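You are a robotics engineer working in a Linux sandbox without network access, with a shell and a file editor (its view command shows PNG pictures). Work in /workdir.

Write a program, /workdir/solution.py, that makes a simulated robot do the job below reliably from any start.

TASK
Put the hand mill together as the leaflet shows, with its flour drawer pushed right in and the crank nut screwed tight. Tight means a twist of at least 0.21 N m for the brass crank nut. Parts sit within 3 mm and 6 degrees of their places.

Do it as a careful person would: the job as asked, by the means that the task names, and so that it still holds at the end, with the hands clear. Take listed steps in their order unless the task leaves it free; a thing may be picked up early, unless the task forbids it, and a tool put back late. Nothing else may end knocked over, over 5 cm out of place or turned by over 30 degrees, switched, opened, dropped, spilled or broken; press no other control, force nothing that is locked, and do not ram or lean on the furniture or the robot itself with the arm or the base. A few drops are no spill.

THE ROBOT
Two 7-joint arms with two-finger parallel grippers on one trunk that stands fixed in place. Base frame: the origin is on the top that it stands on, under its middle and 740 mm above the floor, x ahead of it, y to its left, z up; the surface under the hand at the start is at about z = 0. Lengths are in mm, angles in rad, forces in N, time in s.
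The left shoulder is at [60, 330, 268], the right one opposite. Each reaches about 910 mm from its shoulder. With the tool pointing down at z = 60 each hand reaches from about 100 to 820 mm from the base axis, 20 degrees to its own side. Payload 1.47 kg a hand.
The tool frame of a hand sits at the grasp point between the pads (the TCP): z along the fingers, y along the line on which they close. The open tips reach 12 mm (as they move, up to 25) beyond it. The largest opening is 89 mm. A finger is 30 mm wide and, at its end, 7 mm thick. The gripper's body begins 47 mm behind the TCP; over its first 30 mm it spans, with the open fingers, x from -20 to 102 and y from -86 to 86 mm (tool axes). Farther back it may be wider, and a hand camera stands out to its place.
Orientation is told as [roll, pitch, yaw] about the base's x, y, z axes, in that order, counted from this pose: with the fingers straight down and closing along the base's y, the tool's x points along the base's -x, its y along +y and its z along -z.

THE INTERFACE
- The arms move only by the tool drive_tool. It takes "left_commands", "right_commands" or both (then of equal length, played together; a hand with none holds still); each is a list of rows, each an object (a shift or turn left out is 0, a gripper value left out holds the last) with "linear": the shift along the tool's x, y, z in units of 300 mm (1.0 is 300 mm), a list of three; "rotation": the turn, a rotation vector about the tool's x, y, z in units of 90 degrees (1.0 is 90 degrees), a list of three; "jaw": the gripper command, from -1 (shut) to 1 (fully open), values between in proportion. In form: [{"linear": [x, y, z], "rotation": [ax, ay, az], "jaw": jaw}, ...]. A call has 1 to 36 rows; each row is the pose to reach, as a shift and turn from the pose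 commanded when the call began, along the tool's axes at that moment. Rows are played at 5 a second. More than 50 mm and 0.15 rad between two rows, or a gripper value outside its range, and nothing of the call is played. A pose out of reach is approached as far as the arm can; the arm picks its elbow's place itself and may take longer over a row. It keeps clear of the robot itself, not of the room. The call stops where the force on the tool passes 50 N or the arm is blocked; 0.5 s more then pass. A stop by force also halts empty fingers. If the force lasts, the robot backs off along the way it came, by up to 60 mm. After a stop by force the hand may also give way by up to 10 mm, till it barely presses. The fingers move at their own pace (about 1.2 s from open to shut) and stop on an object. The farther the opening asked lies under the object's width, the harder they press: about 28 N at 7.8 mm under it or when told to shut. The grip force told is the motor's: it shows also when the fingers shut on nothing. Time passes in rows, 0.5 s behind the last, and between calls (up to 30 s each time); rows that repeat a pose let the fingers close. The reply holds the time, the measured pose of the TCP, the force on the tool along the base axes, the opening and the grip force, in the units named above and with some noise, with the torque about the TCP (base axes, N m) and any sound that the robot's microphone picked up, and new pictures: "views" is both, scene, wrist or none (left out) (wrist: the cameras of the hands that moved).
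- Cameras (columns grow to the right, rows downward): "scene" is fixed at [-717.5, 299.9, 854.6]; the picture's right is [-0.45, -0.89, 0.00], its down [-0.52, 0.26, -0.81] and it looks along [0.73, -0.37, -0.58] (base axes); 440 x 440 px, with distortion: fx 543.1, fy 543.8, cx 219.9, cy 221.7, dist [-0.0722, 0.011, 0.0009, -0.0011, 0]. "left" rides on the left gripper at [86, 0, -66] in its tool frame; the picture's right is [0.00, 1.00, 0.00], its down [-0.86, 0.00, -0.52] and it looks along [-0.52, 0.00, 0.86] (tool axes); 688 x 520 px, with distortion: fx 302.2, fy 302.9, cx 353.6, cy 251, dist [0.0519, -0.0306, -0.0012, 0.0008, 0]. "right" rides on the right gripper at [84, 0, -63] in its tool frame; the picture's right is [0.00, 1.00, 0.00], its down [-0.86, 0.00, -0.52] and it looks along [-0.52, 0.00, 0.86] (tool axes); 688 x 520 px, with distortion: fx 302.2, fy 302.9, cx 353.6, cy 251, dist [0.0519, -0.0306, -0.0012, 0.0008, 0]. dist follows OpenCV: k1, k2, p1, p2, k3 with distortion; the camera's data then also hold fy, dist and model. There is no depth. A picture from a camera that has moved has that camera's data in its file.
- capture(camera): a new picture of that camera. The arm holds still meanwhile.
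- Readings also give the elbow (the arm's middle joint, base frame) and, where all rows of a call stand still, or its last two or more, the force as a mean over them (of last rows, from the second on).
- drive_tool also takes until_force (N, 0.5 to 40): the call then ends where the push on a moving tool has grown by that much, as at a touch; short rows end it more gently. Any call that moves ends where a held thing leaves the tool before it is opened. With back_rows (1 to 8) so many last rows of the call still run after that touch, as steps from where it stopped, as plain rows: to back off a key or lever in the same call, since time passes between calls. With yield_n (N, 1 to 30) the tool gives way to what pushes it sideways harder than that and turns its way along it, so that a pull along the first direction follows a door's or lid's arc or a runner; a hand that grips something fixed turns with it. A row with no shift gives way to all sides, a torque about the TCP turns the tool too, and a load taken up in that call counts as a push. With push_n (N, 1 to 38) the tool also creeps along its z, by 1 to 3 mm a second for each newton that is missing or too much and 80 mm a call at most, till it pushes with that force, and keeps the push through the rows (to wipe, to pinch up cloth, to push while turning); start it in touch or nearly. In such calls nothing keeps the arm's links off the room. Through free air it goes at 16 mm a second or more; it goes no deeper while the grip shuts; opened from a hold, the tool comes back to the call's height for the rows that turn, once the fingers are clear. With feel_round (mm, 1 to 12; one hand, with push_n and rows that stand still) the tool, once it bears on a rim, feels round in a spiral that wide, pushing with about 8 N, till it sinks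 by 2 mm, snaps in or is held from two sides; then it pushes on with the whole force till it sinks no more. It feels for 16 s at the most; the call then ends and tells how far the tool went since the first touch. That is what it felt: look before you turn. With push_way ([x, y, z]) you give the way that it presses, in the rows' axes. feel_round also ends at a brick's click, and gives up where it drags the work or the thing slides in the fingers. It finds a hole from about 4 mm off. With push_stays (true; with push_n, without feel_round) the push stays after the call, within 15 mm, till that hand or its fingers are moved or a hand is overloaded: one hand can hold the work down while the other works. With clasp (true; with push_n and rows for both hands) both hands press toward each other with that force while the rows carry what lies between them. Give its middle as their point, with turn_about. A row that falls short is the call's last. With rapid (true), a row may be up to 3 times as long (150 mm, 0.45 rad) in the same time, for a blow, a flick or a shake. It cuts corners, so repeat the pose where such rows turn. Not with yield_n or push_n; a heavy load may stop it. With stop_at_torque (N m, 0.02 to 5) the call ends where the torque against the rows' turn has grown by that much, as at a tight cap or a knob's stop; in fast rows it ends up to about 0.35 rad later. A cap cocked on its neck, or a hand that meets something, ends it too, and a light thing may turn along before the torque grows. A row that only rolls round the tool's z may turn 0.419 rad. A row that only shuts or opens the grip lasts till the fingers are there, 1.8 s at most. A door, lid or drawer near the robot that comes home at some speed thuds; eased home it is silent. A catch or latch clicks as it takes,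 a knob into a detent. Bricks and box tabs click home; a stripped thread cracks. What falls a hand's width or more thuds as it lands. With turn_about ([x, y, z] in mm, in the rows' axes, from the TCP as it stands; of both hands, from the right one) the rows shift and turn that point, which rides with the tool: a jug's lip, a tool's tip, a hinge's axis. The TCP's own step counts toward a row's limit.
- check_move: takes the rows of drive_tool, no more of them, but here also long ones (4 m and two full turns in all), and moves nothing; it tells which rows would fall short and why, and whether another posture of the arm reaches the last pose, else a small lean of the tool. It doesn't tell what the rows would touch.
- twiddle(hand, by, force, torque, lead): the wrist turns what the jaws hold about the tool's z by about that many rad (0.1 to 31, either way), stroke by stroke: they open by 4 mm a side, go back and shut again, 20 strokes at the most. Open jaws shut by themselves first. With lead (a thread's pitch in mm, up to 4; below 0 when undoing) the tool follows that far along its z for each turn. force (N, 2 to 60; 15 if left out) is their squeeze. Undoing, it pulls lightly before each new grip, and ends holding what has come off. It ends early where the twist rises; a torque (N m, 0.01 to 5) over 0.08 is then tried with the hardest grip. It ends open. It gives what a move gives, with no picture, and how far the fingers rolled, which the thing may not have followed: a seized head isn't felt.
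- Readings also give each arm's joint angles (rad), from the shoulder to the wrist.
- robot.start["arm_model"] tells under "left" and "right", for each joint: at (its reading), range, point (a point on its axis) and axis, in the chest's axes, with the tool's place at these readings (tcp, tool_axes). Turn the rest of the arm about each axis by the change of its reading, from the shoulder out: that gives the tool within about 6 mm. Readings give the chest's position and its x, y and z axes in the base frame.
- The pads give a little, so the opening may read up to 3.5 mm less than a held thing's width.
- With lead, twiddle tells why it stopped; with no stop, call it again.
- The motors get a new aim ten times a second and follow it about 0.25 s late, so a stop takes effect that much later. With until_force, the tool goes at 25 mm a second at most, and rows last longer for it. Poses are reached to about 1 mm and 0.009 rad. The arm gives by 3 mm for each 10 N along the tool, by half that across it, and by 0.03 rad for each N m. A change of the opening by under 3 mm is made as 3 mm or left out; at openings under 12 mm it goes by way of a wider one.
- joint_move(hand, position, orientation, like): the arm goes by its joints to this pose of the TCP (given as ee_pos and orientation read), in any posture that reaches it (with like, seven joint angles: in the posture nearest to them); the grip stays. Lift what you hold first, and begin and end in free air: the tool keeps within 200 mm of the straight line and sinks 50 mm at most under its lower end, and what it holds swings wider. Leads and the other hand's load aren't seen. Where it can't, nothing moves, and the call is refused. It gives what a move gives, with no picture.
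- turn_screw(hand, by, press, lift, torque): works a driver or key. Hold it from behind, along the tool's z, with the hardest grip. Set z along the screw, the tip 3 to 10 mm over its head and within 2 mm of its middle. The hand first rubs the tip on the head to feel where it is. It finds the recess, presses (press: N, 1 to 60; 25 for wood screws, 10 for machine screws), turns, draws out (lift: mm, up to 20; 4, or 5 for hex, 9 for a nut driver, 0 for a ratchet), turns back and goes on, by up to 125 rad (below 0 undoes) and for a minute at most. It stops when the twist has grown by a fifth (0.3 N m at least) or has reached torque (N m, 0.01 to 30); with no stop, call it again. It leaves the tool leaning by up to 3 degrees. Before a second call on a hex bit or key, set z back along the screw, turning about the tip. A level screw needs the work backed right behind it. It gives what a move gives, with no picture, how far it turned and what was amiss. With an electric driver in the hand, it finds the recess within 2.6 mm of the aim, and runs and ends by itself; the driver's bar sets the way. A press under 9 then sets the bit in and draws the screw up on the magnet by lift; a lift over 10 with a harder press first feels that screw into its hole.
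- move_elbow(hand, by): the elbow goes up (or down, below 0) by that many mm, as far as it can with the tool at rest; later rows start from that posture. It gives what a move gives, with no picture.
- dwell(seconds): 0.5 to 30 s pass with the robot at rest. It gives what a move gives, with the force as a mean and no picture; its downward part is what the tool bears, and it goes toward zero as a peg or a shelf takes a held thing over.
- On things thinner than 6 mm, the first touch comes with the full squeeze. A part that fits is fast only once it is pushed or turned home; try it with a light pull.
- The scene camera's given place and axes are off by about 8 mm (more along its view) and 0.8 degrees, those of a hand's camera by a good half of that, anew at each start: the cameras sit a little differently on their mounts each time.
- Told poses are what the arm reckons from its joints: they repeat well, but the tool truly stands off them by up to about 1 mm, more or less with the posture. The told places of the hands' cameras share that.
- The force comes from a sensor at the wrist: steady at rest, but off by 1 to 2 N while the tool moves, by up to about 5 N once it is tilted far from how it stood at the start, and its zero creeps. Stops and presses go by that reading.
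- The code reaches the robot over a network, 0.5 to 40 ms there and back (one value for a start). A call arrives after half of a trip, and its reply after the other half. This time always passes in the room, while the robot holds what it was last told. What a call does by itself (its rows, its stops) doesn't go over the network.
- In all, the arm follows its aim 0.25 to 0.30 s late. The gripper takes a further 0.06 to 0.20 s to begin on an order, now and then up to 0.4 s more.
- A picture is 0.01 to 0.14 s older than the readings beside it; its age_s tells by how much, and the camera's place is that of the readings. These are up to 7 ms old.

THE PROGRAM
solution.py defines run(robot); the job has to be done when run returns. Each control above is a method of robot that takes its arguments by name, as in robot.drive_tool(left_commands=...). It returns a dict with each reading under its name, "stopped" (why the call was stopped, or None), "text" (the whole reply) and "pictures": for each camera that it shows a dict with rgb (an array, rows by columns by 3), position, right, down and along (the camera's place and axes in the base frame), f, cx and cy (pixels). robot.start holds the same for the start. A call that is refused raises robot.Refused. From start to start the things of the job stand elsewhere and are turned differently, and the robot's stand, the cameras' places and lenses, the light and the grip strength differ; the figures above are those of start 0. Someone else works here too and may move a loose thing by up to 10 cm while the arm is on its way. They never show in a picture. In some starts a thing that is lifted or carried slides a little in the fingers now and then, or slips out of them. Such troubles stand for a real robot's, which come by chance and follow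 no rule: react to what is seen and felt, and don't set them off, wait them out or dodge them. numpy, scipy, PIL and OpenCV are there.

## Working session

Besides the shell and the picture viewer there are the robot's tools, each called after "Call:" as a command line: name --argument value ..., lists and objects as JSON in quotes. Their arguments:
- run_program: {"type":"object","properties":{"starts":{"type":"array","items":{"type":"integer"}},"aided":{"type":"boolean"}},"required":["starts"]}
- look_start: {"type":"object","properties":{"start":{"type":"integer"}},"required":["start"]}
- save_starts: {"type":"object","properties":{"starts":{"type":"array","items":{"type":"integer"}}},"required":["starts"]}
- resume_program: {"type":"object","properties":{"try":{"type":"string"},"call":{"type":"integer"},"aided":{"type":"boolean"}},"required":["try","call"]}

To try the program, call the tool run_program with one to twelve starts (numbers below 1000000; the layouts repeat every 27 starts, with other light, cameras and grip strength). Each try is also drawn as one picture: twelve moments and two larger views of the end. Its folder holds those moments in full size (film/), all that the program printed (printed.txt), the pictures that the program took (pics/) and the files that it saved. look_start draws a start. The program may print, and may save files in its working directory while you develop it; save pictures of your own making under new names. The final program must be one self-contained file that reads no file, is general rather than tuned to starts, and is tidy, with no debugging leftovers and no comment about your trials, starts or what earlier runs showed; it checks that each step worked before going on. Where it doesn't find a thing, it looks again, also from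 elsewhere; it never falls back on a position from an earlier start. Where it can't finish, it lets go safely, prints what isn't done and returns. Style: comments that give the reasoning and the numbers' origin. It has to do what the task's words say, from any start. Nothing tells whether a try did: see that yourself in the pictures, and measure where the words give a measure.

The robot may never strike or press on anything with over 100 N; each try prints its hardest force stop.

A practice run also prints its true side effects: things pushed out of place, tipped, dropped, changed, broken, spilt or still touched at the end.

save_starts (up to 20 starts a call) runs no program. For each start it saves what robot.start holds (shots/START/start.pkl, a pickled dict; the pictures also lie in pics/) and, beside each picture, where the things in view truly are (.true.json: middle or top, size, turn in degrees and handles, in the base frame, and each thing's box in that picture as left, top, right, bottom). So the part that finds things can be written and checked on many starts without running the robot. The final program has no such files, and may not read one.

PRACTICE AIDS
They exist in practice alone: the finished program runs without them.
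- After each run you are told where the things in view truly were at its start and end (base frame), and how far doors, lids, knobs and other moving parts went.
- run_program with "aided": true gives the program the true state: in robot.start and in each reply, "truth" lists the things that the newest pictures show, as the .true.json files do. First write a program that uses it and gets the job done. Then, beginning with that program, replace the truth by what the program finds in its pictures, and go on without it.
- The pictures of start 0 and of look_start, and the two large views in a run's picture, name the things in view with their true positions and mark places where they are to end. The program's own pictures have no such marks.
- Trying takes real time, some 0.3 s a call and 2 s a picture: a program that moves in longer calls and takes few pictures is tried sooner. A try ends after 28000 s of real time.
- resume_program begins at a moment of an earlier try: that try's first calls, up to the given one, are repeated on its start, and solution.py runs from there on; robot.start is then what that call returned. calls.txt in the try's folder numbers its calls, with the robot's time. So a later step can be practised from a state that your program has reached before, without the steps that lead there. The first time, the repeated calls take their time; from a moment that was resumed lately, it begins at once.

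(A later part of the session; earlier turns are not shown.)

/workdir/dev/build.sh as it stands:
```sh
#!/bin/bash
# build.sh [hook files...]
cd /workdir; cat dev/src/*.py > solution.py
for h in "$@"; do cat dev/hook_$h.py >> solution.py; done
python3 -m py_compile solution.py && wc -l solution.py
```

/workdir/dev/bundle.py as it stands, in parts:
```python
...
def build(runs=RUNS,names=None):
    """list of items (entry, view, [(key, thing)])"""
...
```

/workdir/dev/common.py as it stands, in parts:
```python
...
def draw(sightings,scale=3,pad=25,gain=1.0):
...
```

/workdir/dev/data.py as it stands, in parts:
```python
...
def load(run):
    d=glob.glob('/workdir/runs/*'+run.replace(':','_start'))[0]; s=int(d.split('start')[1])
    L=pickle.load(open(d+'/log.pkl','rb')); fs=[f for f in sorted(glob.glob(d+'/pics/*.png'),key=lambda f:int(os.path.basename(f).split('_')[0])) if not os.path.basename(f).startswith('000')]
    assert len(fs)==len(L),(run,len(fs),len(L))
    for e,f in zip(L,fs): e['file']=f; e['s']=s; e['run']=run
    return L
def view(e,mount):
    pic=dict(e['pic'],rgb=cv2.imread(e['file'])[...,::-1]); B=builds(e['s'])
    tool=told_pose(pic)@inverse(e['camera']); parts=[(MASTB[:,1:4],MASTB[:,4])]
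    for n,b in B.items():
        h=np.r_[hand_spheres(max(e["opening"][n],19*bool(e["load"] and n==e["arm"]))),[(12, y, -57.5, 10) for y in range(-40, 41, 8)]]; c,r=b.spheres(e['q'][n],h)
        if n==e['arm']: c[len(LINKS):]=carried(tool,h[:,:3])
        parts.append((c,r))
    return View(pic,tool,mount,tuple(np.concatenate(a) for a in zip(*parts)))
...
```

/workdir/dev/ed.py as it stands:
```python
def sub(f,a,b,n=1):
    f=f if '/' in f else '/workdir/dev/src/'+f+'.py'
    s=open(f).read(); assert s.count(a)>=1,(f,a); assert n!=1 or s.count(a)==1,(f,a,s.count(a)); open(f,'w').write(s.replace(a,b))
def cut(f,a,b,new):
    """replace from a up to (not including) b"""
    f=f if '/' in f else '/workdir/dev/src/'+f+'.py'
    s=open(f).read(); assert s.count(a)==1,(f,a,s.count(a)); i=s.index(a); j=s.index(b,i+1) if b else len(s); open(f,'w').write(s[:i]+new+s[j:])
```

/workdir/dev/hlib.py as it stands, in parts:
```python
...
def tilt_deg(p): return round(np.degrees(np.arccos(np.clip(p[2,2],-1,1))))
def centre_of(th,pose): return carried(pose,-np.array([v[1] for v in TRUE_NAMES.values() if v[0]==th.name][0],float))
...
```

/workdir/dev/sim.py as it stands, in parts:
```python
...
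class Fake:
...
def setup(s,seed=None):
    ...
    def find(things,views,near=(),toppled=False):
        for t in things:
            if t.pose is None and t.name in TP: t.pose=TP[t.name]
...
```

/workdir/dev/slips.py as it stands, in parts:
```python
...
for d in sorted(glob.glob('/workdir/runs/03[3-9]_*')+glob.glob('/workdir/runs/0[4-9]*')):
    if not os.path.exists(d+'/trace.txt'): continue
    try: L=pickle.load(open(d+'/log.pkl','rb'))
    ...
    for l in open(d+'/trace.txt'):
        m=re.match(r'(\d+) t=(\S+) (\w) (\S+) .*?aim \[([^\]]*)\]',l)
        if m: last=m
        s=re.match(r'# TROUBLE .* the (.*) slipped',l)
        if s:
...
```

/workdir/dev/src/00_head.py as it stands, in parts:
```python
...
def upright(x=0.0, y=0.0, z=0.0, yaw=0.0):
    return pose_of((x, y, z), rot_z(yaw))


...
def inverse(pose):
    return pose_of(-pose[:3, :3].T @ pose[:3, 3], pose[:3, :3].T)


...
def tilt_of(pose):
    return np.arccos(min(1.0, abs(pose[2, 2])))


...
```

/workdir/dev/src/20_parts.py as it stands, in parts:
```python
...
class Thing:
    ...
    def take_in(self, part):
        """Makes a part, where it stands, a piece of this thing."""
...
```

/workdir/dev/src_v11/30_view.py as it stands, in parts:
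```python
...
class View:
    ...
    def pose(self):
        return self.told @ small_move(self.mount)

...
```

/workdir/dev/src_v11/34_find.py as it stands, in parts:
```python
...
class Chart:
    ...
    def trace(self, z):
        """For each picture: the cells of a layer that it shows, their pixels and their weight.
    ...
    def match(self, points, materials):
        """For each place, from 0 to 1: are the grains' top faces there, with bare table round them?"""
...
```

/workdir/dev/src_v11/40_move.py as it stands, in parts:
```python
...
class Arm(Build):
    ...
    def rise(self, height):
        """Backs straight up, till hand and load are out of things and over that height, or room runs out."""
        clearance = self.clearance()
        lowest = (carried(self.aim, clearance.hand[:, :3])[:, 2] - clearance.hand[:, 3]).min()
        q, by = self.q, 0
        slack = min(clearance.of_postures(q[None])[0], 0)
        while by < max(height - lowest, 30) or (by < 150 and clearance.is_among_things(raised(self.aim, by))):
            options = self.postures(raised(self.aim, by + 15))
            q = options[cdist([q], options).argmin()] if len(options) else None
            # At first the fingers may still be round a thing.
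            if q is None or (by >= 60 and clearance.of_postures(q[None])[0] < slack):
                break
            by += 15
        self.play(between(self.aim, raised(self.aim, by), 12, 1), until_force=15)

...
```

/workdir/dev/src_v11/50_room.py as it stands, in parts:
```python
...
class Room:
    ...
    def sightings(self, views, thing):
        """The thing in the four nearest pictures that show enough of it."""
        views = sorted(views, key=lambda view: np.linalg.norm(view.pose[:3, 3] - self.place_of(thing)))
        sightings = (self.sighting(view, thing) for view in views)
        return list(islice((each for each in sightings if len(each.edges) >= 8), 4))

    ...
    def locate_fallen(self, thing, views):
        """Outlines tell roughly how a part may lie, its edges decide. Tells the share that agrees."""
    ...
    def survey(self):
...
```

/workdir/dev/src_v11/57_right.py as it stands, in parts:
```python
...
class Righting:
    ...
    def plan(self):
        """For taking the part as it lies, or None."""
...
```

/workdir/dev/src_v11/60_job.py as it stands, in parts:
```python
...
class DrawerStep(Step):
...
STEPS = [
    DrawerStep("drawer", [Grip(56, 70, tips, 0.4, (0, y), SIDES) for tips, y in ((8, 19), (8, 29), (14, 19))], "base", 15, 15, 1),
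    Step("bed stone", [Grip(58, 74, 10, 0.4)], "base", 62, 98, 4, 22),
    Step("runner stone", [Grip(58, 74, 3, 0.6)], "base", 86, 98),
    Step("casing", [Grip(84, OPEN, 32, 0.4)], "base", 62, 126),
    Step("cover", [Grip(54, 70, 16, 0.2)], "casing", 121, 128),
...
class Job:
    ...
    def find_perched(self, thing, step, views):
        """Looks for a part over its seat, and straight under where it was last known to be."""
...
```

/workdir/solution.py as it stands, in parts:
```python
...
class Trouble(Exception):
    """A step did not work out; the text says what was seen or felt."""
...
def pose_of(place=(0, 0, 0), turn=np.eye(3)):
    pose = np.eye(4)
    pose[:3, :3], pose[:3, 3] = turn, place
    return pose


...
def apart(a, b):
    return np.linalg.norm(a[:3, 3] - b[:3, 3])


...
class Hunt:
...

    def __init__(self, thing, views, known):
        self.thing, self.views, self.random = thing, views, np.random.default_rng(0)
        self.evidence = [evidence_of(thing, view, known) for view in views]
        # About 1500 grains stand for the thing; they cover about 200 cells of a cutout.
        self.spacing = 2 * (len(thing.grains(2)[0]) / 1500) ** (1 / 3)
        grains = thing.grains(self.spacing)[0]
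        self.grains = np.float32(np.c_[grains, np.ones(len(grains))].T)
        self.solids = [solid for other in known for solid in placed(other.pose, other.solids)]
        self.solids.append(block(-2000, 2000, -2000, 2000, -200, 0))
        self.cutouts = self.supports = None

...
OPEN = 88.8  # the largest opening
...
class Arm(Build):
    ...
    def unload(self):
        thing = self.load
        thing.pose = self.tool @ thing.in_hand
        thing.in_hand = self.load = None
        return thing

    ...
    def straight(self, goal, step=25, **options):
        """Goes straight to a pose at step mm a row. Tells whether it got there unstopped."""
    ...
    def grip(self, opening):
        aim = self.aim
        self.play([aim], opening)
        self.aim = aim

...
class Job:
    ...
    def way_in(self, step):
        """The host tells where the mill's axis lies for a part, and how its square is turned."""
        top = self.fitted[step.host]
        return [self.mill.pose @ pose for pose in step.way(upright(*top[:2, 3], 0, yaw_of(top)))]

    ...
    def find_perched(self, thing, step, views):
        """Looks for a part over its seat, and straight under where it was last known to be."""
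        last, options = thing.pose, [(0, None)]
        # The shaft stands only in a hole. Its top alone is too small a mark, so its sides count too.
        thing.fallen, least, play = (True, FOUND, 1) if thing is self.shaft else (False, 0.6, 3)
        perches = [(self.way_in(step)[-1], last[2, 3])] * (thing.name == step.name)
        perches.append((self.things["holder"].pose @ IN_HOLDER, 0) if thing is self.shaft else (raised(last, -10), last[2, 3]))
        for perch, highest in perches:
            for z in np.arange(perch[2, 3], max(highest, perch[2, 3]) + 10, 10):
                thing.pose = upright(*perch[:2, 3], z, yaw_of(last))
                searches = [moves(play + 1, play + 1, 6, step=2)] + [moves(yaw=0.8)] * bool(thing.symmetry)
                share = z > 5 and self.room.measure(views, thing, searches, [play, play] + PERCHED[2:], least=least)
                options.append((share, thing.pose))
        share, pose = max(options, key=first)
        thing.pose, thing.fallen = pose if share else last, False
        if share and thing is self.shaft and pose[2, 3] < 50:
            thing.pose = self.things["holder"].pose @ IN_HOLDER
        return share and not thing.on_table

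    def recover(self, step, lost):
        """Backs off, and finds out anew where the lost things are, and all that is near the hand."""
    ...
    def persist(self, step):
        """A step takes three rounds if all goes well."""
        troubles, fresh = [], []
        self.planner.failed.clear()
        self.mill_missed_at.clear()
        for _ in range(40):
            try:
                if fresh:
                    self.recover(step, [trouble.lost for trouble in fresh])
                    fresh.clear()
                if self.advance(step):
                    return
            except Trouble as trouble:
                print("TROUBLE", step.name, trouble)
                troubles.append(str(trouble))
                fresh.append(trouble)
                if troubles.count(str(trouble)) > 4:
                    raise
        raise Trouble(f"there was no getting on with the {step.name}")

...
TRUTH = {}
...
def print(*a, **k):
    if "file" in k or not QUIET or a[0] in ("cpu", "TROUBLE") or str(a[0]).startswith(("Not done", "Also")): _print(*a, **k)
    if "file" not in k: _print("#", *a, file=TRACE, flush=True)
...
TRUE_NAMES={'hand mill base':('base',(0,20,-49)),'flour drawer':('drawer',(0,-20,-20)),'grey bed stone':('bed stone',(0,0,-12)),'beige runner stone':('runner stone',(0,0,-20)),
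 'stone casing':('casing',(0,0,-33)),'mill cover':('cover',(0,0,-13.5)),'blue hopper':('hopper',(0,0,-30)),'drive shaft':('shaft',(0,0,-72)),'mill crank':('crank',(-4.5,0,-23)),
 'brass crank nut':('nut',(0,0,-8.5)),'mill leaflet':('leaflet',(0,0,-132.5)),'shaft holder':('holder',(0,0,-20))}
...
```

```bash
cd /workdir/dev; export OMP_NUM_THREADS=1 OPENBLAS_NUM_THREADS=1; cat > e.py <<'EOF'
from ed import *
sub('60_job','''        perches = [(self.way_in(step)[-1], last[2, 3])] * (thing.name == step.name)
''','''        seat = self.way_in(step)[-1]
        perches = [(seat, min(last[2, 3], step.entry))] * (thing.name == step.name and apart(seat, last) < 200)
''')
sub('60_job','''        troubles, fresh = [], []
''','''        troubles, lost = [], []
''')
sub('60_job','''                if fresh:
                    self.recover(step, [trouble.lost for trouble in fresh])
                    fresh.clear()
''','''                if lost:
                    self.recover(step, lost)
                    lost.clear()
''')
sub('60_job','fresh.append(trouble)','lost.append(trouble.lost)')
sub('36_hunt','''    def __init__(self, thing, views, known):
        self.thing, self.views, self.random = thing, views, np.random.default_rng(0)
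''','''    random = np.random.default_rng(0)

    def __init__(self, thing, views, known):
        self.thing, self.views = thing, views
''')
EOF
python3 e.py; cat > hook_over.py <<'EOF'

import os as _os
_rng = []
INJECT = {}
_take_aim = Job.take_aim
def _take_aim2(self, arm, step, turned):
    rb = self.room.robot
    if not _rng:
        _rng.append(np.random.default_rng(int(abs(rb.start["left_ee_pos"][0] * 1000 + rb.start["pictures"]["left"]["rgb"].sum()))))
        groups = "__PARTS__".split("/")
        import re as _re
        m = _re.search(r"start(\d+)", _os.getcwd())
        k = int(m[1]) if m else int(_rng[0].integers(100))
        INJECT.update(dict.fromkeys(groups[k % len(groups)].split(",")))
        print("TROUBLE", "will inject", list(INJECT), _os.getcwd()[-20:])
    rng = _rng[0]; name = step.name.split()[0]
    if not INJECT and "__STOP__" == "1": raise SystemExit_()
    if name in INJECT:
        del INJECT[name]
        r, a = rng.choice([4, 10, 18, 30, 45]), rng.uniform(0, 7)
        arm.straight(pose_of((r * np.cos(a), r * np.sin(a), rng.uniform(0, 25))) @ arm.aim, 10)
        thing = arm.unload(); arm.grip(min(OPEN, arm.hold.width + 6)); rb.dwell(seconds=1)
        TRUTH.pop([n for n, v in TRUE_NAMES.items() if v[0] == thing.name][0], None)
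        raise Trouble(f"INJECTED {r} off, call {rb.n}", thing)
    return _take_aim(self, arm, step, turned)
class SystemExit_(Exception): pass
Job.take_aim = _take_aim2
EOF
cat > over.sh <<'EOF'
#!/bin/bash
cd /workdir/dev; ./build.sh log over; sed -i "s#__PARTS__#$1#; s/__STOP__/${2:-0}/" ../solution.py
EOF
chmod +x over.sh; ./over.sh drawer,bed,runner,casing,cover/hopper,shaft,crank,nut 1
```

```text
2971 solution.py
```

Call:
run_program --starts '[0,1,2,3,4,5]' --aided true

```text
start 0: the program ran to its end; ended at 88 s after 48 calls; force stops 0; side effects: none; picture: runs/041_start0/film.png
truly, at the start (base frame, mm): hand mill base middle [188.0, -224.0, 49.0], turned -126.0 degrees; flour drawer middle [121.0, -39.0, 20.0], turned 40.0 degrees; grey bed stone middle [438.0, -379.0, 12.0], turned 70.0 degrees; beige runner stone middle [271.0, -491.0, 20.0], turned -160.0 degrees; stone casing middle [255.0, 48.0, 33.0], turned 15.0 degrees; mill cover middle [48.0, 123.0, 14.0], turned -52.0 degrees; blue hopper middle [540.0, -158.0, 30.0], turned -41.0 degrees; drive shaft middle [626.0, -238.0, 80.0], turned -46.0 degrees; mill crank middle [196.0, 176.0, 23.0], turned -118.0 degrees; brass crank nut middle [302.0, -117.0, 9.0], turned -77.0 degrees; mill leaflet middle [565.0, 83.0, 133.0], turned -44.0 degrees; shaft holder middle [626.0, -238.0, 20.0], turned -46.0 degrees
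truly, at the end (base frame, mm): hand mill base middle [188.0, -224.0, 49.0], turned -126.0 degrees; flour drawer middle [89.0, -154.0, 28.0], turned -125.0 degrees; grey bed stone middle [438.0, -379.0, 12.0], turned 70.0 degrees; beige runner stone middle [271.0, -491.0, 20.0], turned -160.0 degrees; stone casing middle [255.0, 48.0, 33.0], turned 15.0 degrees; mill cover middle [48.0, 123.0, 14.0], turned -52.0 degrees; blue hopper middle [540.0, -158.0, 30.0], turned -41.0 degrees; drive shaft middle [626.0, -238.0, 80.0], turned -46.0 degrees; mill crank middle [196.0, 176.0, 23.0], turned -118.0 degrees; brass crank nut middle [302.0, -117.0, 9.0], turned -77.0 degrees
TROUBLE will inject ['drawer', 'bed', 'runner', 'casing', 'cover'] kdir/runs/041_start0
TROUBLE drawer INJECTED 4 off, call 45
TROUBLE ->  drawer [  85. -153.   74.] err [ 12. -10.  66.] tilt 0/18 call 48
TypeError: can't multiply sequence by non-int of type 'numpy.bool'
cpu 26 calls 48 pics 11 MB 464

start 1: the program ran to its end; ended at 355 s after 209 calls; force stops 0; side effects: none; picture: runs/041_start1/film.png
truly, at the start (base frame, mm): hand mill base middle [430.0, 124.0, 49.0], turned 52.0 degrees; flour drawer middle [301.0, 328.0, 20.0], turned -159.0 degrees; grey bed stone middle [357.0, -47.0, 12.0], turned -70.0 degrees; stone casing middle [598.0, 230.0, 33.0], turned 165.0 degrees; mill cover middle [478.0, 356.0, 14.0], turned -85.0 degrees; blue hopper middle [198.0, 106.0, 30.0], turned 66.0 degrees; drive shaft middle [134.0, -204.0, 80.0], turned -138.0 degrees; mill crank middle [599.0, 434.0, 23.0], turned -64.0 degrees; brass crank nut middle [251.0, -110.0, 9.0], turned 88.0 degrees; mill leaflet middle [570.0, -88.0, 133.0], turned -133.0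 degrees
truly, at the end (base frame, mm): hand mill base middle [430.0, 124.0, 49.0], turned 52.0 degrees; flour drawer middle [454.0, 106.0, 35.0], turned 52.0 degrees; beige runner stone middle [415.0, 136.0, 106.0], turned -106.0 degrees; stone casing middle [415.0, 137.0, 95.0], turned 148.0 degrees; mill cover middle [414.0, 137.0, 135.0], turned -124.0 degrees; blue hopper middle [414.0, 136.0, 164.0], turned 77.0 degrees; drive shaft middle [134.0, -204.0, 80.0], turned -138.0 degrees; mill crank middle [599.0, 434.0, 23.0], turned -64.0 degrees; brass crank nut middle [251.0, -110.0, 9.0], turned 88.0 degrees; mill leaflet middle [570.0, -88.0, 133.0], turned -133.0 degrees
TROUBLE will inject ['hopper', 'shaft', 'crank', 'nut'] kdir/runs/041_start1
TROUBLE hopper the hopper is not where it was
TROUBLE ->  hopper [114.  71.   0.] err [-1.  1.  0.] tilt 0/0 call 179
TROUBLE hopper INJECTED 4 off, call 199
TROUBLE ->  hopper [413. 131. 193.] err [-1. -5. 59.] tilt 0/0 call 209
TypeError: can't multiply sequence by non-int of type 'numpy.bool'
cpu 40 calls 209 pics 42 MB 463

start 2: the program ran to its end; ended at 92 s after 49 calls; force stops 0; side effects: none; picture: runs/041_start2/film.png
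truly, at the start (base frame, mm): hand mill base middle [291.0, -352.0, 49.0], turned -21.0 degrees; flour drawer middle [332.0, -118.0, 20.0], turned 40.0 degrees; grey bed stone middle [522.0, -375.0, 12.0], turned 47.0 degrees; beige runner stone middle [429.0, -99.0, 20.0], turned 130.0 degrees; stone casing middle [381.0, 11.0, 33.0], turned -62.0 degrees; mill cover middle [137.0, -67.0, 14.0], turned -28.0 degrees; blue hopper middle [482.0, -252.0, 30.0], turned 116.0 degrees; drive shaft middle [649.0, -240.0, 80.0], turned -22.0 degrees; mill crank middle [360.0, 200.0, 23.0], turned -88.0 degrees; brass crank nut middle [637.0, -358.0, 9.0], turned -39.0 degrees; mill leaflet middle [674.0, -21.0, 133.0], turned -47.0 degrees; shaft holder middle [649.0, -240.0, 20.0], turned -22.0 degrees
truly, at the end (base frame, mm): hand mill base middle [291.0, -352.0, 49.0], turned -21.0 degrees; flour drawer middle [249.0, -467.0, 29.0], turned 14.0 degrees; grey bed stone middle [522.0, -375.0, 12.0], turned 47.0 degrees; beige runner stone middle [429.0, -99.0, 20.0], turned 130.0 degrees; stone casing middle [381.0, 11.0, 33.0], turned -62.0 degrees; mill cover middle [137.0, -67.0, 14.0], turned -28.0 degrees; blue hopper middle [482.0, -252.0, 30.0], turned 116.0 degrees; drive shaft middle [649.0, -240.0, 80.0], turned -22.0 degrees; mill crank middle [360.0, 200.0, 23.0], turned -88.0 degrees; brass crank nut middle [637.0, -358.0, 9.0], turned -39.0 degrees
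TROUBLE will inject ['drawer', 'bed', 'runner', 'casing', 'cover'] kdir/runs/041_start2
TROUBLE drawer INJECTED 10 off, call 39
TROUBLE ->  drawer [ 242. -460.   73.] err [-0. 26. 64.] tilt 0/14 call 49
TypeError: can't multiply sequence by non-int of type 'numpy.bool'
cpu 26 calls 49 pics 14 MB 451

start 3: the program ran to its end; ended at 298 s after 181 calls; force stops 0; side effects: none; picture: runs/041_start3/film.png
truly, at the start (base frame, mm): hand mill base middle [447.0, -132.0, 49.0], turned -135.0 degrees; flour drawer middle [137.0, -83.0, 20.0], turned -50.0 degrees; grey bed stone middle [424.0, -434.0, 12.0], turned 27.0 degrees; beige runner stone middle [332.0, -374.0, 20.0], turned 31.0 degrees; stone casing middle [336.0, 171.0, 33.0], turned 153.0 degrees; mill cover middle [234.0, -252.0, 14.0], turned -101.0 degrees; blue hopper middle [387.0, -268.0, 30.0], turned -129.0 degrees; drive shaft middle [590.0, -253.0, 80.0], turned -67.0 degrees; mill crank middle [241.0, 88.0, 23.0], turned 138.0 degrees; brass crank nut middle [571.0, -422.0, 9.0], turned 105.0 degrees; mill leaflet middle [617.0, 18.0, 133.0], turned -38.0 degrees; shaft holder middle [590.0, -253.0, 20.0], turned -67.0 degrees
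truly, at the end (base frame, mm): hand mill base middle [447.0, -132.0, 49.0], turned -135.0 degrees; flour drawer middle [425.0, -111.0, 35.0], turned -135.0 degrees; beige runner stone middle [461.0, -147.0, 106.0], turned 89.0 degrees; stone casing middle [461.0, -146.0, 95.0], turned 86.0 degrees; mill cover middle [461.0, -147.0, 135.0], turned -33.0 degrees; blue hopper middle [443.0, -148.0, 178.0], turned -104.0 degrees; drive shaft middle [590.0, -253.0, 80.0], turned -67.0 degrees; mill crank middle [241.0, 88.0, 23.0], turned 138.0 degrees; brass crank nut middle [571.0, -422.0, 9.0], turned 105.0 degrees; mill leaflet middle [617.0, 18.0, 133.0], turned -38.0 degrees; shaft holder middle [590.0, -253.0, 20.0], turned -67.0 degrees
TROUBLE will inject ['hopper', 'shaft', 'crank', 'nut'] kdir/runs/041_start3
TROUBLE hopper INJECTED 18 off, call 178
TROUBLE ->  hopper [ 443. -148.  202.] err [-0.  0. 54.] tilt 0/0 call 181
TypeError: can't multiply sequence by non-int of type 'numpy.bool'
cpu 38 calls 181 pics 37 MB 467

start 4: the program ran to its end; ended at 126 s after 58 calls; force stops 0; side effects: none; picture: runs/041_start4/film.png
truly, at the start (base frame, mm): hand mill base middle [403.0, -144.0, 49.0], turned -40.0 degrees; flour drawer middle [220.0, -302.0, 20.0], turned 167.0 degrees; grey bed stone middle [596.0, -458.0, 12.0], turned -130.0 degrees; beige runner stone middle [479.0, -392.0, 20.0], turned -79.0 degrees; stone casing middle [350.0, 31.0, 33.0], turned 81.0 degrees; mill cover middle [239.0, -45.0, 14.0], turned -76.0 degrees; blue hopper middle [621.0, -251.0, 30.0], turned -75.0 degrees; drive shaft middle [723.0, -341.0, 80.0], turned -24.0 degrees; mill crank middle [315.0, 258.0, 23.0], turned 99.0 degrees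; brass crank nut middle [428.0, -303.0, 9.0], turned -16.0 degrees; mill leaflet middle [613.0, 49.0, 133.0], turned -48.0 degrees
truly, at the end (base frame, mm): hand mill base middle [403.0, -144.0, 49.0], turned -40.0 degrees; flour drawer middle [352.0, -218.0, 49.0], turned -40.0 degrees; grey bed stone middle [596.0, -458.0, 12.0], turned -130.0 degrees; beige runner stone middle [479.0, -392.0, 20.0], turned -79.0 degrees; stone casing middle [350.0, 31.0, 33.0], turned 81.0 degrees; mill cover middle [239.0, -45.0, 14.0], turned -76.0 degrees; blue hopper middle [621.0, -251.0, 30.0], turned -75.0 degrees; drive shaft middle [723.0, -341.0, 80.0], turned -24.0 degrees; mill crank middle [315.0, 258.0, 23.0], turned 99.0 degrees; brass crank nut middle [428.0, -303.0, 9.0], turned -16.0 degrees; mill leaflet middle [613.0, 49.0, 133.0], turned -48.0 degrees; shaft holder middle [723.0, -341.0, 20.0], turned -24.0 degrees
TROUBLE will inject ['drawer', 'bed', 'runner', 'casing', 'cover'] kdir/runs/041_start4
TROUBLE drawer INJECTED 45 off, call 48
TROUBLE ->  drawer [ 352. -219.   70.] err [13. 14. 40.] tilt 2/48 call 58
TypeError: can't multiply sequence by non-int of type 'numpy.bool'
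cpu 52 calls 58 pics 14 MB 474

start 5: the program ran to its end; ended at 415 s after 265 calls; force stops 0; side effects: none; picture: runs/041_start5/film.png
truly, at the start (base frame, mm): hand mill base middle [393.0, -355.0, 49.0], turned 53.0 degrees; flour drawer middle [365.0, -145.0, 20.0], turned 141.0 degrees; grey bed stone middle [621.0, -371.0, 12.0], turned 1.0 degrees; beige runner stone middle [223.0, -299.0, 20.0], turned -69.0 degrees; stone casing middle [332.0, 29.0, 33.0], turned 50.0 degrees; mill cover middle [105.0, 110.0, 14.0], turned 9.0 degrees; blue hopper middle [552.0, -268.0, 30.0], turned -43.0 degrees; drive shaft middle [707.0, -301.0, 80.0], turned -59.0 degrees; mill crank middle [258.0, 254.0, 23.0], turned -56.0 degrees; brass crank nut middle [476.0, -176.0, 9.0], turned -67.0 degrees; mill leaflet middle [623.0, 28.0, 133.0], turned -44.0 degrees
truly, at the end (base frame, mm): hand mill base middle [393.0, -355.0, 49.0], turned 53.0 degrees; flour drawer middle [417.0, -372.0, 35.0], turned 53.0 degrees; grey bed stone middle [377.0, -343.0, 74.0], turned -36.0 degrees; beige runner stone middle [377.0, -342.0, 106.0], turned -38.0 degrees; stone casing middle [376.0, -343.0, 95.0], turned -12.0 degrees; mill cover middle [376.0, -343.0, 135.0], turned -51.0 degrees; blue hopper middle [379.0, -334.0, 171.0], turned -60.0 degrees; drive shaft middle [707.0, -301.0, 80.0], turned -59.0 degrees; mill crank middle [258.0, 254.0, 23.0], turned -56.0 degrees; brass crank nut middle [476.0, -176.0, 9.0], turned -67.0 degrees; shaft holder middle [707.0, -301.0, 20.0], turned -59.0 degrees
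TROUBLE will inject ['hopper', 'shaft', 'crank', 'nut'] kdir/runs/041_start5
TROUBLE drawer the drawer caught on its slot
TROUBLE hopper INJECTED 10 off, call 255
TROUBLE ->  hopper [ 371. -351.  189.] err [ -8. -17.  48.] tilt 0/45 call 265
TypeError: can't multiply sequence by non-int of type 'numpy.bool'
cpu 40 calls 265 pics 53 MB 456
```

```bash
cd /workdir/dev; export OMP_NUM_THREADS=1 OPENBLAS_NUM_THREADS=1; grep -nE "\] \* (\(|bool)|\) \* \(" src/*.py | cut -c1-190; cat sim2.py; sed -n 1,200p sim.py
```

```text
src/20_parts.py:32:    outs = np.array([(0, -1, 0), (1, 0, 0), (0, 1, 0), (-1, 0, 0)]) * (-1 if hole else 1)
src/20_parts.py:44:    grazing = (r0 + (r1 - r0) * (eye[2] - z0) / (z1 - z0)) / np.hypot(eye[0] - x, eye[1])
src/34_find.py:26:                weight = view.shows(points, pixels) * (400 * to_eye[..., 2] / (to_eye ** 2).sum(-1)).clip(0, 2) ** 2
src/34_find.py:79:        return (0.1 + score / weights) * (0.2 + bare) * (1 - empty) ** 3
src/36_hunt.py:28:            shown[hull_mask(shape, pixels[pixels[:, 0] > -1000]) * (material != HOLE) > 0] = material
src/36_hunt.py:115:        shifts, turns = self.random.normal(0, by, (2, len(poses), 3)) * (self.random.random((2, len(poses), 1)) < 0.7)
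src/50_room.py:184:                share = self.measure(views, thing, [moves(z=3, yaw=0.8)] * (thing.symmetry == 4), deviations, middle, 0)
src/55_plan.py:93:                    best = min(plans + [best] * bool(best), default=None, key=first)
src/60_job.py:173:        for spot in self.planner.free_spots(thing, ends[1:] * (step.name == "drawer")) * (step.name != "shaft"):
src/60_job.py:424:            felt = upright(*(self.room.place_of(arm.load)[:2] - aimed).clip(-3, 3) * (not step.is_on_rim(short)))
src/60_job.py:654:        perches = [(seat, min(last[2, 3], step.entry))] * (thing.name == step.name and apart(seat, last) < 200)
src/60_job.py:659:                searches = [moves(play + 1, play + 1, 6, step=2)] + [moves(yaw=0.8)] * bool(thing.symmetry)
"""Offline: every part topples once, at a random place on its way; tests the planning of the righting."""
import sim; from sim import *
def rest(th,rng):
    P=outline_points(th.solids,48); c=th.grains(2)[0].mean(0); h=lambda d:((P-c)@d.T).max(0)
    while True:
        d=rng.normal(size=3); d/=np.linalg.norm(d)
        for s in np.geomspace(0.1,0.002,120):
            D=np.r_[[d],d+rng.normal(0,s,(20,3))]; D/=np.linalg.norm(D,axis=1,keepdims=True); d=D[h(D).argmin()]
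        if d[2]>-0.99 and not (th.name=='shaft' and abs(d[2])>0.5): break
    R=rot_z(rng.uniform(0,7))@Rotation.align_vectors([[0,0,-1]],[d])[0].as_matrix()
    return pose_of(-R@c+[0,0,h(d[None])[0]],R)
def topple(job,th,rng):
    a=th.pose[:2,3]; b=job.mill.pose[:2,3]; r=rest(th,rng); e=job.room.table_edges
    feet=[drum(60,0,100,*x.shoulder[:2]) for x in job.room.arms]; S=Solids(MAST+feet+job.room.standing_solids([th]))
    for _ in range(500):
        p=upright(*(a+rng.random()*(b-a)+rng.normal(0,50,2)))@r; pts=carried(p,np.r_[outline_points(th.solids),th.grains(6)[0]])
        if S.distance(pts).min()>1 and (pts[:,:2]@e[:,:2].T+e[:,2]).max()<0: th.pose=p; th.fallen=True; return S.distance(pts).min()
if __name__=='__main__':
    only=[a for a in sys.argv[1:] if not a[0].isdigit()]
    for a in [a for a in sys.argv[1:] if a[0].isdigit()]:
        s,_,seed=a.partition('.'); job,rb,TP=setup(int(s)); rng=np.random.default_rng([int(s),int(seed or 0)]); job.room.survey(); out=[]
        for step in STEPS:
            th=job.things[step.name]; t=time.time(); note=[]; own=th.pose
            gap=topple(job,th,rng)
            if only and step.name.split()[0] not in only: th.pose=own; th.fallen=False
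            tilt=round(np.degrees(np.arccos(np.clip(th.pose[2,2],-1,1)))); at=th.pose[:2,3].round()
            for f in ('pick','hand_over','put_down'):
                def w(*x,f=f): note.append(f[0:2]+('*' if f=='pick' and x[0] is not th else '')); return getattr(Job,f)(job,*x)
                setattr(job,f,w)
            G['print']=lambda *x,**k: note.append('['+str(x[-1])+']') if x[0]=='TROUBLE' else None
            try: job.persist(step)
            except Trouble as x:
                print('  FAIL',a,step.name,tilt,at,'gap',round(gap),x,len(note),flush=True); note=[]
                for arm in job.room.arms:
                    if arm.load: arm.unload()
                th.pose=own; th.fallen=False; job.persist(step); note=['FAIL']
            out.append(f"{step.name[:3]}{tilt}:{','.join(dict.fromkeys(note) if len(note)>8 else note)}({time.time()-t:.0f})")
        print(a,' '.join(out),flush=True)
"""Offline run of the whole job with perfect sight and a kinematic robot: tests the planning only."""
from data import *
import common, traceback
G=common.__dict__
QUIET=True
_p=print
def pr(*a,**k):
    if not QUIET or a[0]=='TROUBLE' or str(a[0]).startswith(('Not','Also')): _p('   ',*a,**k)
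G['print']=pr
SURVEYS={0:'019:0',1:'019:1',3:'019:3',4:'019:4',6:'019:6',8:'019:8',11:'019:11',12:'019:12',15:'019:15',2:'012:2',5:'012:5',7:'018:7',9:'012:9',10:'014:10',13:'018:13',16:'014:16',14:'020:14'}
try: SURVEYS.update(eval(open('/workdir/dev/surveys.txt').read()))
except FileNotFoundError: pass
def table_of(s):
    f=f'/tmp/table{s}.npy'
    if os.path.exists(f): return np.load(f)
    if s not in SURVEYS: return None
    es=[x for x in load(SURVEYS[s]) if x['where']=='look_round'][:8]; t=seen_table([view(e,es[-1]['mount']*0) for e in es]); np.save(f,t); return t
class Fake:
    class Refused(Exception): pass
    def __init__(s,start):
        s.start=start; s.B={n:Build(n,start) for n in('left','right')}; s.n=0
        s.q={n:np.array(start[n+'_joint angles'])*s.B[n].signs for n in s.B}; s.w={n:88.8 for n in s.B}; s.carried=[]
    def reply(s,**k):
        r={'stopped':None}; s.n+=1
        for n,b in s.B.items():
            t=b.tool_at(s.q[n]); r.update({n+'_ee_pos':t[:3,3],n+'_orientation':Rotation.from_matrix((t@DOWN)[:3,:3]).as_euler('xyz'),n+'_joint angles':s.q[n]*b.signs,n+'_grip_width':s.w[n],n+'_contact_force':[0,0,0],n+'_moment':[0,0,0]})
        r.update(k); return r
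    def joint_move(s,hand,position,orientation,like):
        s.q[hand]=np.array(like)*s.B[hand].signs; a=s.arm(hand)
        if a.load: s.carried.append((a.load.name,(s.B[hand].tool_at(s.q[hand])@a.load.in_hand)[:3,3]))
        return s.reply()
    def arm(s,n): return [a for a in s.job.room.arms if a.name==n][0]
    def ik(s,n,goal):
        b=s.B[n]; q=s.q[n].copy()
        for _ in range(12):
            t=b.tool_at(q); e=six_of(inverse(t)@goal)*[1,1,1,200,200,200]
            if np.abs(e).max()<0.01: break
            J=np.array([six_of(inverse(t)@b.tool_at(q+1e-5*d))*[1,1,1,200,200,200]/1e-5 for d in np.eye(7)]).T
            W=np.diag(np.clip(b.room_to_limits(q)/0.15,0.02,1))
            q=np.clip(q+W@J.T@np.linalg.solve(J@W@J.T+np.eye(6),e),b.low,b.high)
        s.q[n]=q
    def drive_tool(s,**k):
        n='left' if 'left_commands' in k else 'right'; a=s.arm(n); rows=k[n+'_commands']; aim=a.aim; who=sys._getframe(3).f_code.co_name
        for row in rows:
            s.ik(n,aim@small_move(np.r_[np.array(row['linear'])*300,np.array(row['rotation'])*np.pi/2]))
            if 'jaw' in row: s.w[n]=(row['jaw']+1)/2*OPEN if row['jaw']>-1 or sys._getframe(4).f_code.co_name=='tighten' else a.hold.width
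        if 'stop_at_torque' in k:
            c=s.job.things['crank']
            if k['stop_at_torque']>0.21: return s.reply(stopped='torque')
            c.pose=c.pose@upright(yaw=-np.linalg.norm(rows[-1]['rotation'])*np.pi/2)
        return s.reply()
    def twiddle(s,hand,by,**k): return s.reply(**{'fingers rolled':by})
def truth_poses(s):
    TP=true_poses(list(truth_of(s).values()))
    if s in SURVEYS: TP={**true_poses(list([x for x in load(SURVEYS[s]) if x['where']=='look_round'][7]['all_truth'].values())),**TP}
    if 'holder' not in TP and 'shaft' in TP: TP['holder']=raised(TP['shaft'],-8)
    return TP
def setup(s,seed=None):
    st=pickle.load(open(f'/workdir/shots/{s}/start.pkl','rb')); rb=Fake(st); TP=truth_poses(s); tab=table_of(s)
    G['seen_table']=_seen
    if tab is None: tab=np.array([p[:2,3]+d for p in TP.values() for d in ((80,0),(-80,0),(0,80),(0,-80))])
    job=rb.job=Job(rb); room=job.room; first_table=room.table
    G['seen_table']=lambda v: np.r_[first_table,tab]
    def find(things,views,near=(),toppled=False):
        for t in things:
            if t.pose is None and t.name in TP: t.pose=TP[t.name]
    room.find=find; room.calibrate=lambda r:None; room.guesses=lambda *a:[]; room.chart=lambda *a:None
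    room.measure=lambda *a,**k:1.0; room.sightings=lambda *a:[]
    job.find_crank_turn=lambda v:1
    return job,rb,TP
_seen=seen_table
G['calibrate_by_fingers']=lambda v:None
Arm.look=lambda self:FakeRoom()
if __name__=='__main__':
    args=[a for a in sys.argv[1:] if a!='-v']; QUIET='-v' not in sys.argv
    for a in args:
        s,_,seed=a.partition('.'); s=int(s); t=time.time(); job,rb,TP=setup(s)
        if len(TP)<11: _p(s,'truth lacks',set(mill_things())-set(TP))
        if seed:
            rng=np.random.default_rng(int(seed)); persist=job.persist
            def persist2(step):
                th=job.things[step.name]
                if step.name!='shaft':
                    for _ in range(50):
                        p=upright(*rng.normal(0,55,2))@th.pose@upright(yaw=rng.uniform(-.5,.5)); pts=carried(p,outline_points(th.solids)); e=job.room.table_edges
                        feet=[drum(70,0,100,*a.shoulder[:2]) for a in job.room.arms]
                        if Solids(MAST+feet+job.room.standing_solids([th])).distance(pts).min()>10 and (pts[:,:2]@e[:,:2].T+e[:,2]).max()<0: th.pose=p; break
                persist(step)
            job.persist=persist2
        try: job.run()
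        except Exception: traceback.print_exc()
        _p(a,'calls',rb.n,round(time.time()-t),'s',flush=True)
```

```bash
cd /workdir/dev; export OMP_NUM_THREADS=1 OPENBLAS_NUM_THREADS=1; cat > e.py <<'EOF'
from ed import *
sub('60_job','''        perches = [(seat, min(last[2, 3], step.entry))] * (thing.name == step.name and apart(seat, last) < 200)
''','''        perches = [(seat, min(last[2, 3], step.entry))] if thing.name == step.name and apart(seat, last) < 200 else []
''')
sub('40_move','while by < max(height - lowest, 30) or','while by < max(height - lowest, 45) or')
EOF
python3 e.py; cat > t_over.py <<'EOF'
"""injected or real drops: finding and planning offline. t_over.py RUN:START ..."""
import sim; from sim import *; from hlib import *; import re
def events(run):
    d=glob.glob('/workdir/runs/*'+run.replace(':','_start'))[0]; n=0
    for l in open(d+'/trace.txt'):
        m=re.match(r'(\d+) t=',l)
        if m: n=int(m[1])
        m=re.match(r'# TROUBLE (.*) INJECTED',l) or re.match(r'# TROUBLE .* the (.*) slipped',l)
        if m: yield n+1,re.sub('.* the ','',m[1])
def job_at(run,e):
    s=int(run.split(':')[1])%27; job,rb,TP=setup(s); job.room.survey(); T=job.things
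    job.mill.pose=e['poses']['base']
    for n,z in SEATS:
        if n not in e['poses']: T[n].pose=job.mill.pose@(DrawerStep.HOME if z is None else upright(z=z)); job.take_in(T[n])
    for n in T: T[n].pose=e['poses'][n]
    return job,rb
if __name__=='__main__':
  ims=[]
  for run in sys.argv[1:]:
    L=load(run)
    for c,name in events(run):
        k=[i for i,e in enumerate(L) if e['call']>=c][0]; es=[]
        while k<len(L) and L[k]['where']=='look_round' and len(es)<4 and (not es or np.linalg.norm(L[k]['tool'][:3,3]-es[0]['tool'][:3,3])<5): es.append(L[k]); k+=1
        job,rb=job_at(run,es[0]); room=job.room; th=job.things[name]; step=[s for s in STEPS if s.name==name][0]
        stub=room.measure,room.sightings; del room.measure,room.sightings
        seen=[t for e in es for t in e['truth'] if TRUE_NAMES.get(t['name'],('',))[0]==name]
        t=seen[-1] if seen else dict(centre=[0,0,0],tilt=-1); C=np.array(t['centre']); vs=[view(e,e['mount']) for e in es]; last=th.pose
        print(run,c,name,len(vs),'views; true',(inverse(job.mill.pose)@pose_of(C))[:3,3].round(),'tilt',t['tilt'],end=' | ')
        p=job.find_perched(th,step,vs)
        if p: print('perched',tilt_deg(th.pose),(centre_of(th,th.pose)-C).round(1),end=' | ')
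        pp=th.pose; th.fallen=True; sh=room.locate_fallen(th,vs)
        print('hunt',round(sh,2),th.pose is not None and (tilt_deg(th.pose),(centre_of(th,th.pose)-C).round(1)),end=' | ')
        if th.pose is not None:
            S=room.sightings(vs,th); [s.find(2) for s in S]
            if S: ims.append(np.hstack([cv2.resize(draw([s],scale=200,pad=15),(200,200)) for s in (S*2)[:2]]))
        if p: th.pose,th.fallen=pp,False
        room.measure,room.sightings=stub
        if th.pose is not None:
            t0=time.time(); plan=job.plan(step); print('plan',plan and (round(plan.cost,1),plan.grip.width,plan.grip in step.grips,round(tilt_of(th.pose@plan.grasp),2)),round(time.time()-t0),'s',end='')
        print(flush=True)
  ims+=[ims[0]*0]*(-len(ims)%3)
  cv2.imwrite('v.png',np.vstack([np.hstack(ims[i:i+3]) for i in range(0,len(ims),3)]))
EOF
python3 t_over.py 041:0 041:1 041:2 041:3 041:4 041:5 040:122
```

```text
041:0 45 drawer 1 views; true [   2. -142.   28.] tilt 18 | hunt 1.0 (17, array([ 0.2, -0.5, -0.3])) | plan (np.float64(1.5), 56, False, np.float64(0.3)) 2 s
041:1 199 hopper 4 views; true [  2.   0. 164.] tilt 0 | perched 0 [-0.5  0.4  0.1] | hunt 0.81 (1, array([-0.4,  0.4, -0. ])) | plan (np.float64(0.4), 22.4, True, np.float64(0.01)) 1 s
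041:2 39 drawer 4 views; true [   1. -141.   29.] tilt 14 | hunt 0.94 (13, array([-1. , -0.1,  1. ])) | plan (np.float64(3.6), 56, True, np.float64(0.6)) 0 s
041:3 178 hopper 1 views; true [ 13. -11. 179.] tilt 0 | hunt 0.99 (0, array([-1. , -0.6,  0.2])) | plan (np.float64(0.4), 22.4, True, np.float64(0.01)) 1 s
041:4 48 drawer 4 views; true [   9. -109.   49.] tilt 48 | hunt 0.86 (48, array([0.7, 0.7, 0.6])) | plan (np.float64(6.0), 56, True, np.float64(0.43)) 0 s
041:5 255 hopper 4 views; true [  8.   3. 172.] tilt 45 | hunt 0.73 (45, array([-0.9, -0.3,  0.4])) | plan (np.float64(0.9), 22.4, True, np.float64(0.79)) 0 s
040:122 50 drawer 4 views; true [-343.  105.   30.] tilt 90 | hunt 0.89 (90, array([0.5, 0.1, 0.8])) | plan (np.float64(1.3), 78, False, np.float64(0.26)) 0 s
040:122 243 drawer 1 views; true [-520.  298.   22.] tilt 0 | hunt 0 False | 
040:122 464 shaft 1 views; true [350. 369.  10.] tilt 90 | hunt 0.81 (88, array([-0. , -1.6, -2.7])) | plan (np.float64(1.4), 14.2, False, np.float64(0.04)) 0 s
040:122 561 crank 4 views; true [ 17.  20. 177.] tilt 180 | hunt 0.7 (177, array([-0.6, -1.1, -0.7])) | plan (np.float64(2.2), 22, False, np.float64(0.04)) 0 s
```

View /workdir/dev/v.png

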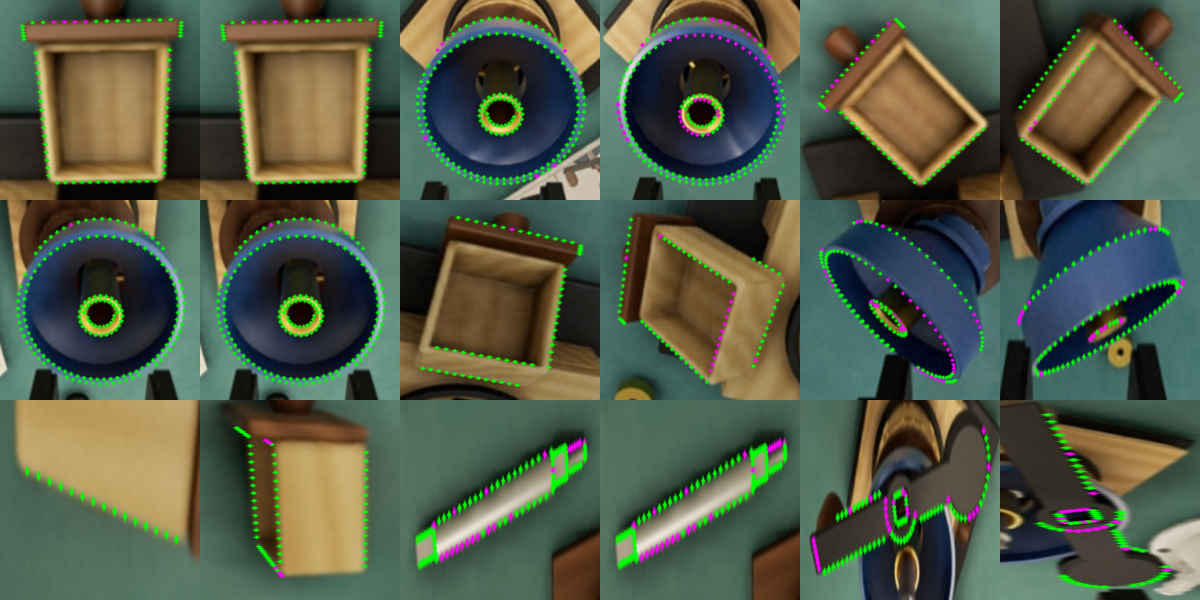

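```bash
cd /workdir/dev; ./over.sh drawer,bed,runner,casing,cover/hopper,shaft,crank,nut 1
```

```text
2971 solution.py
```

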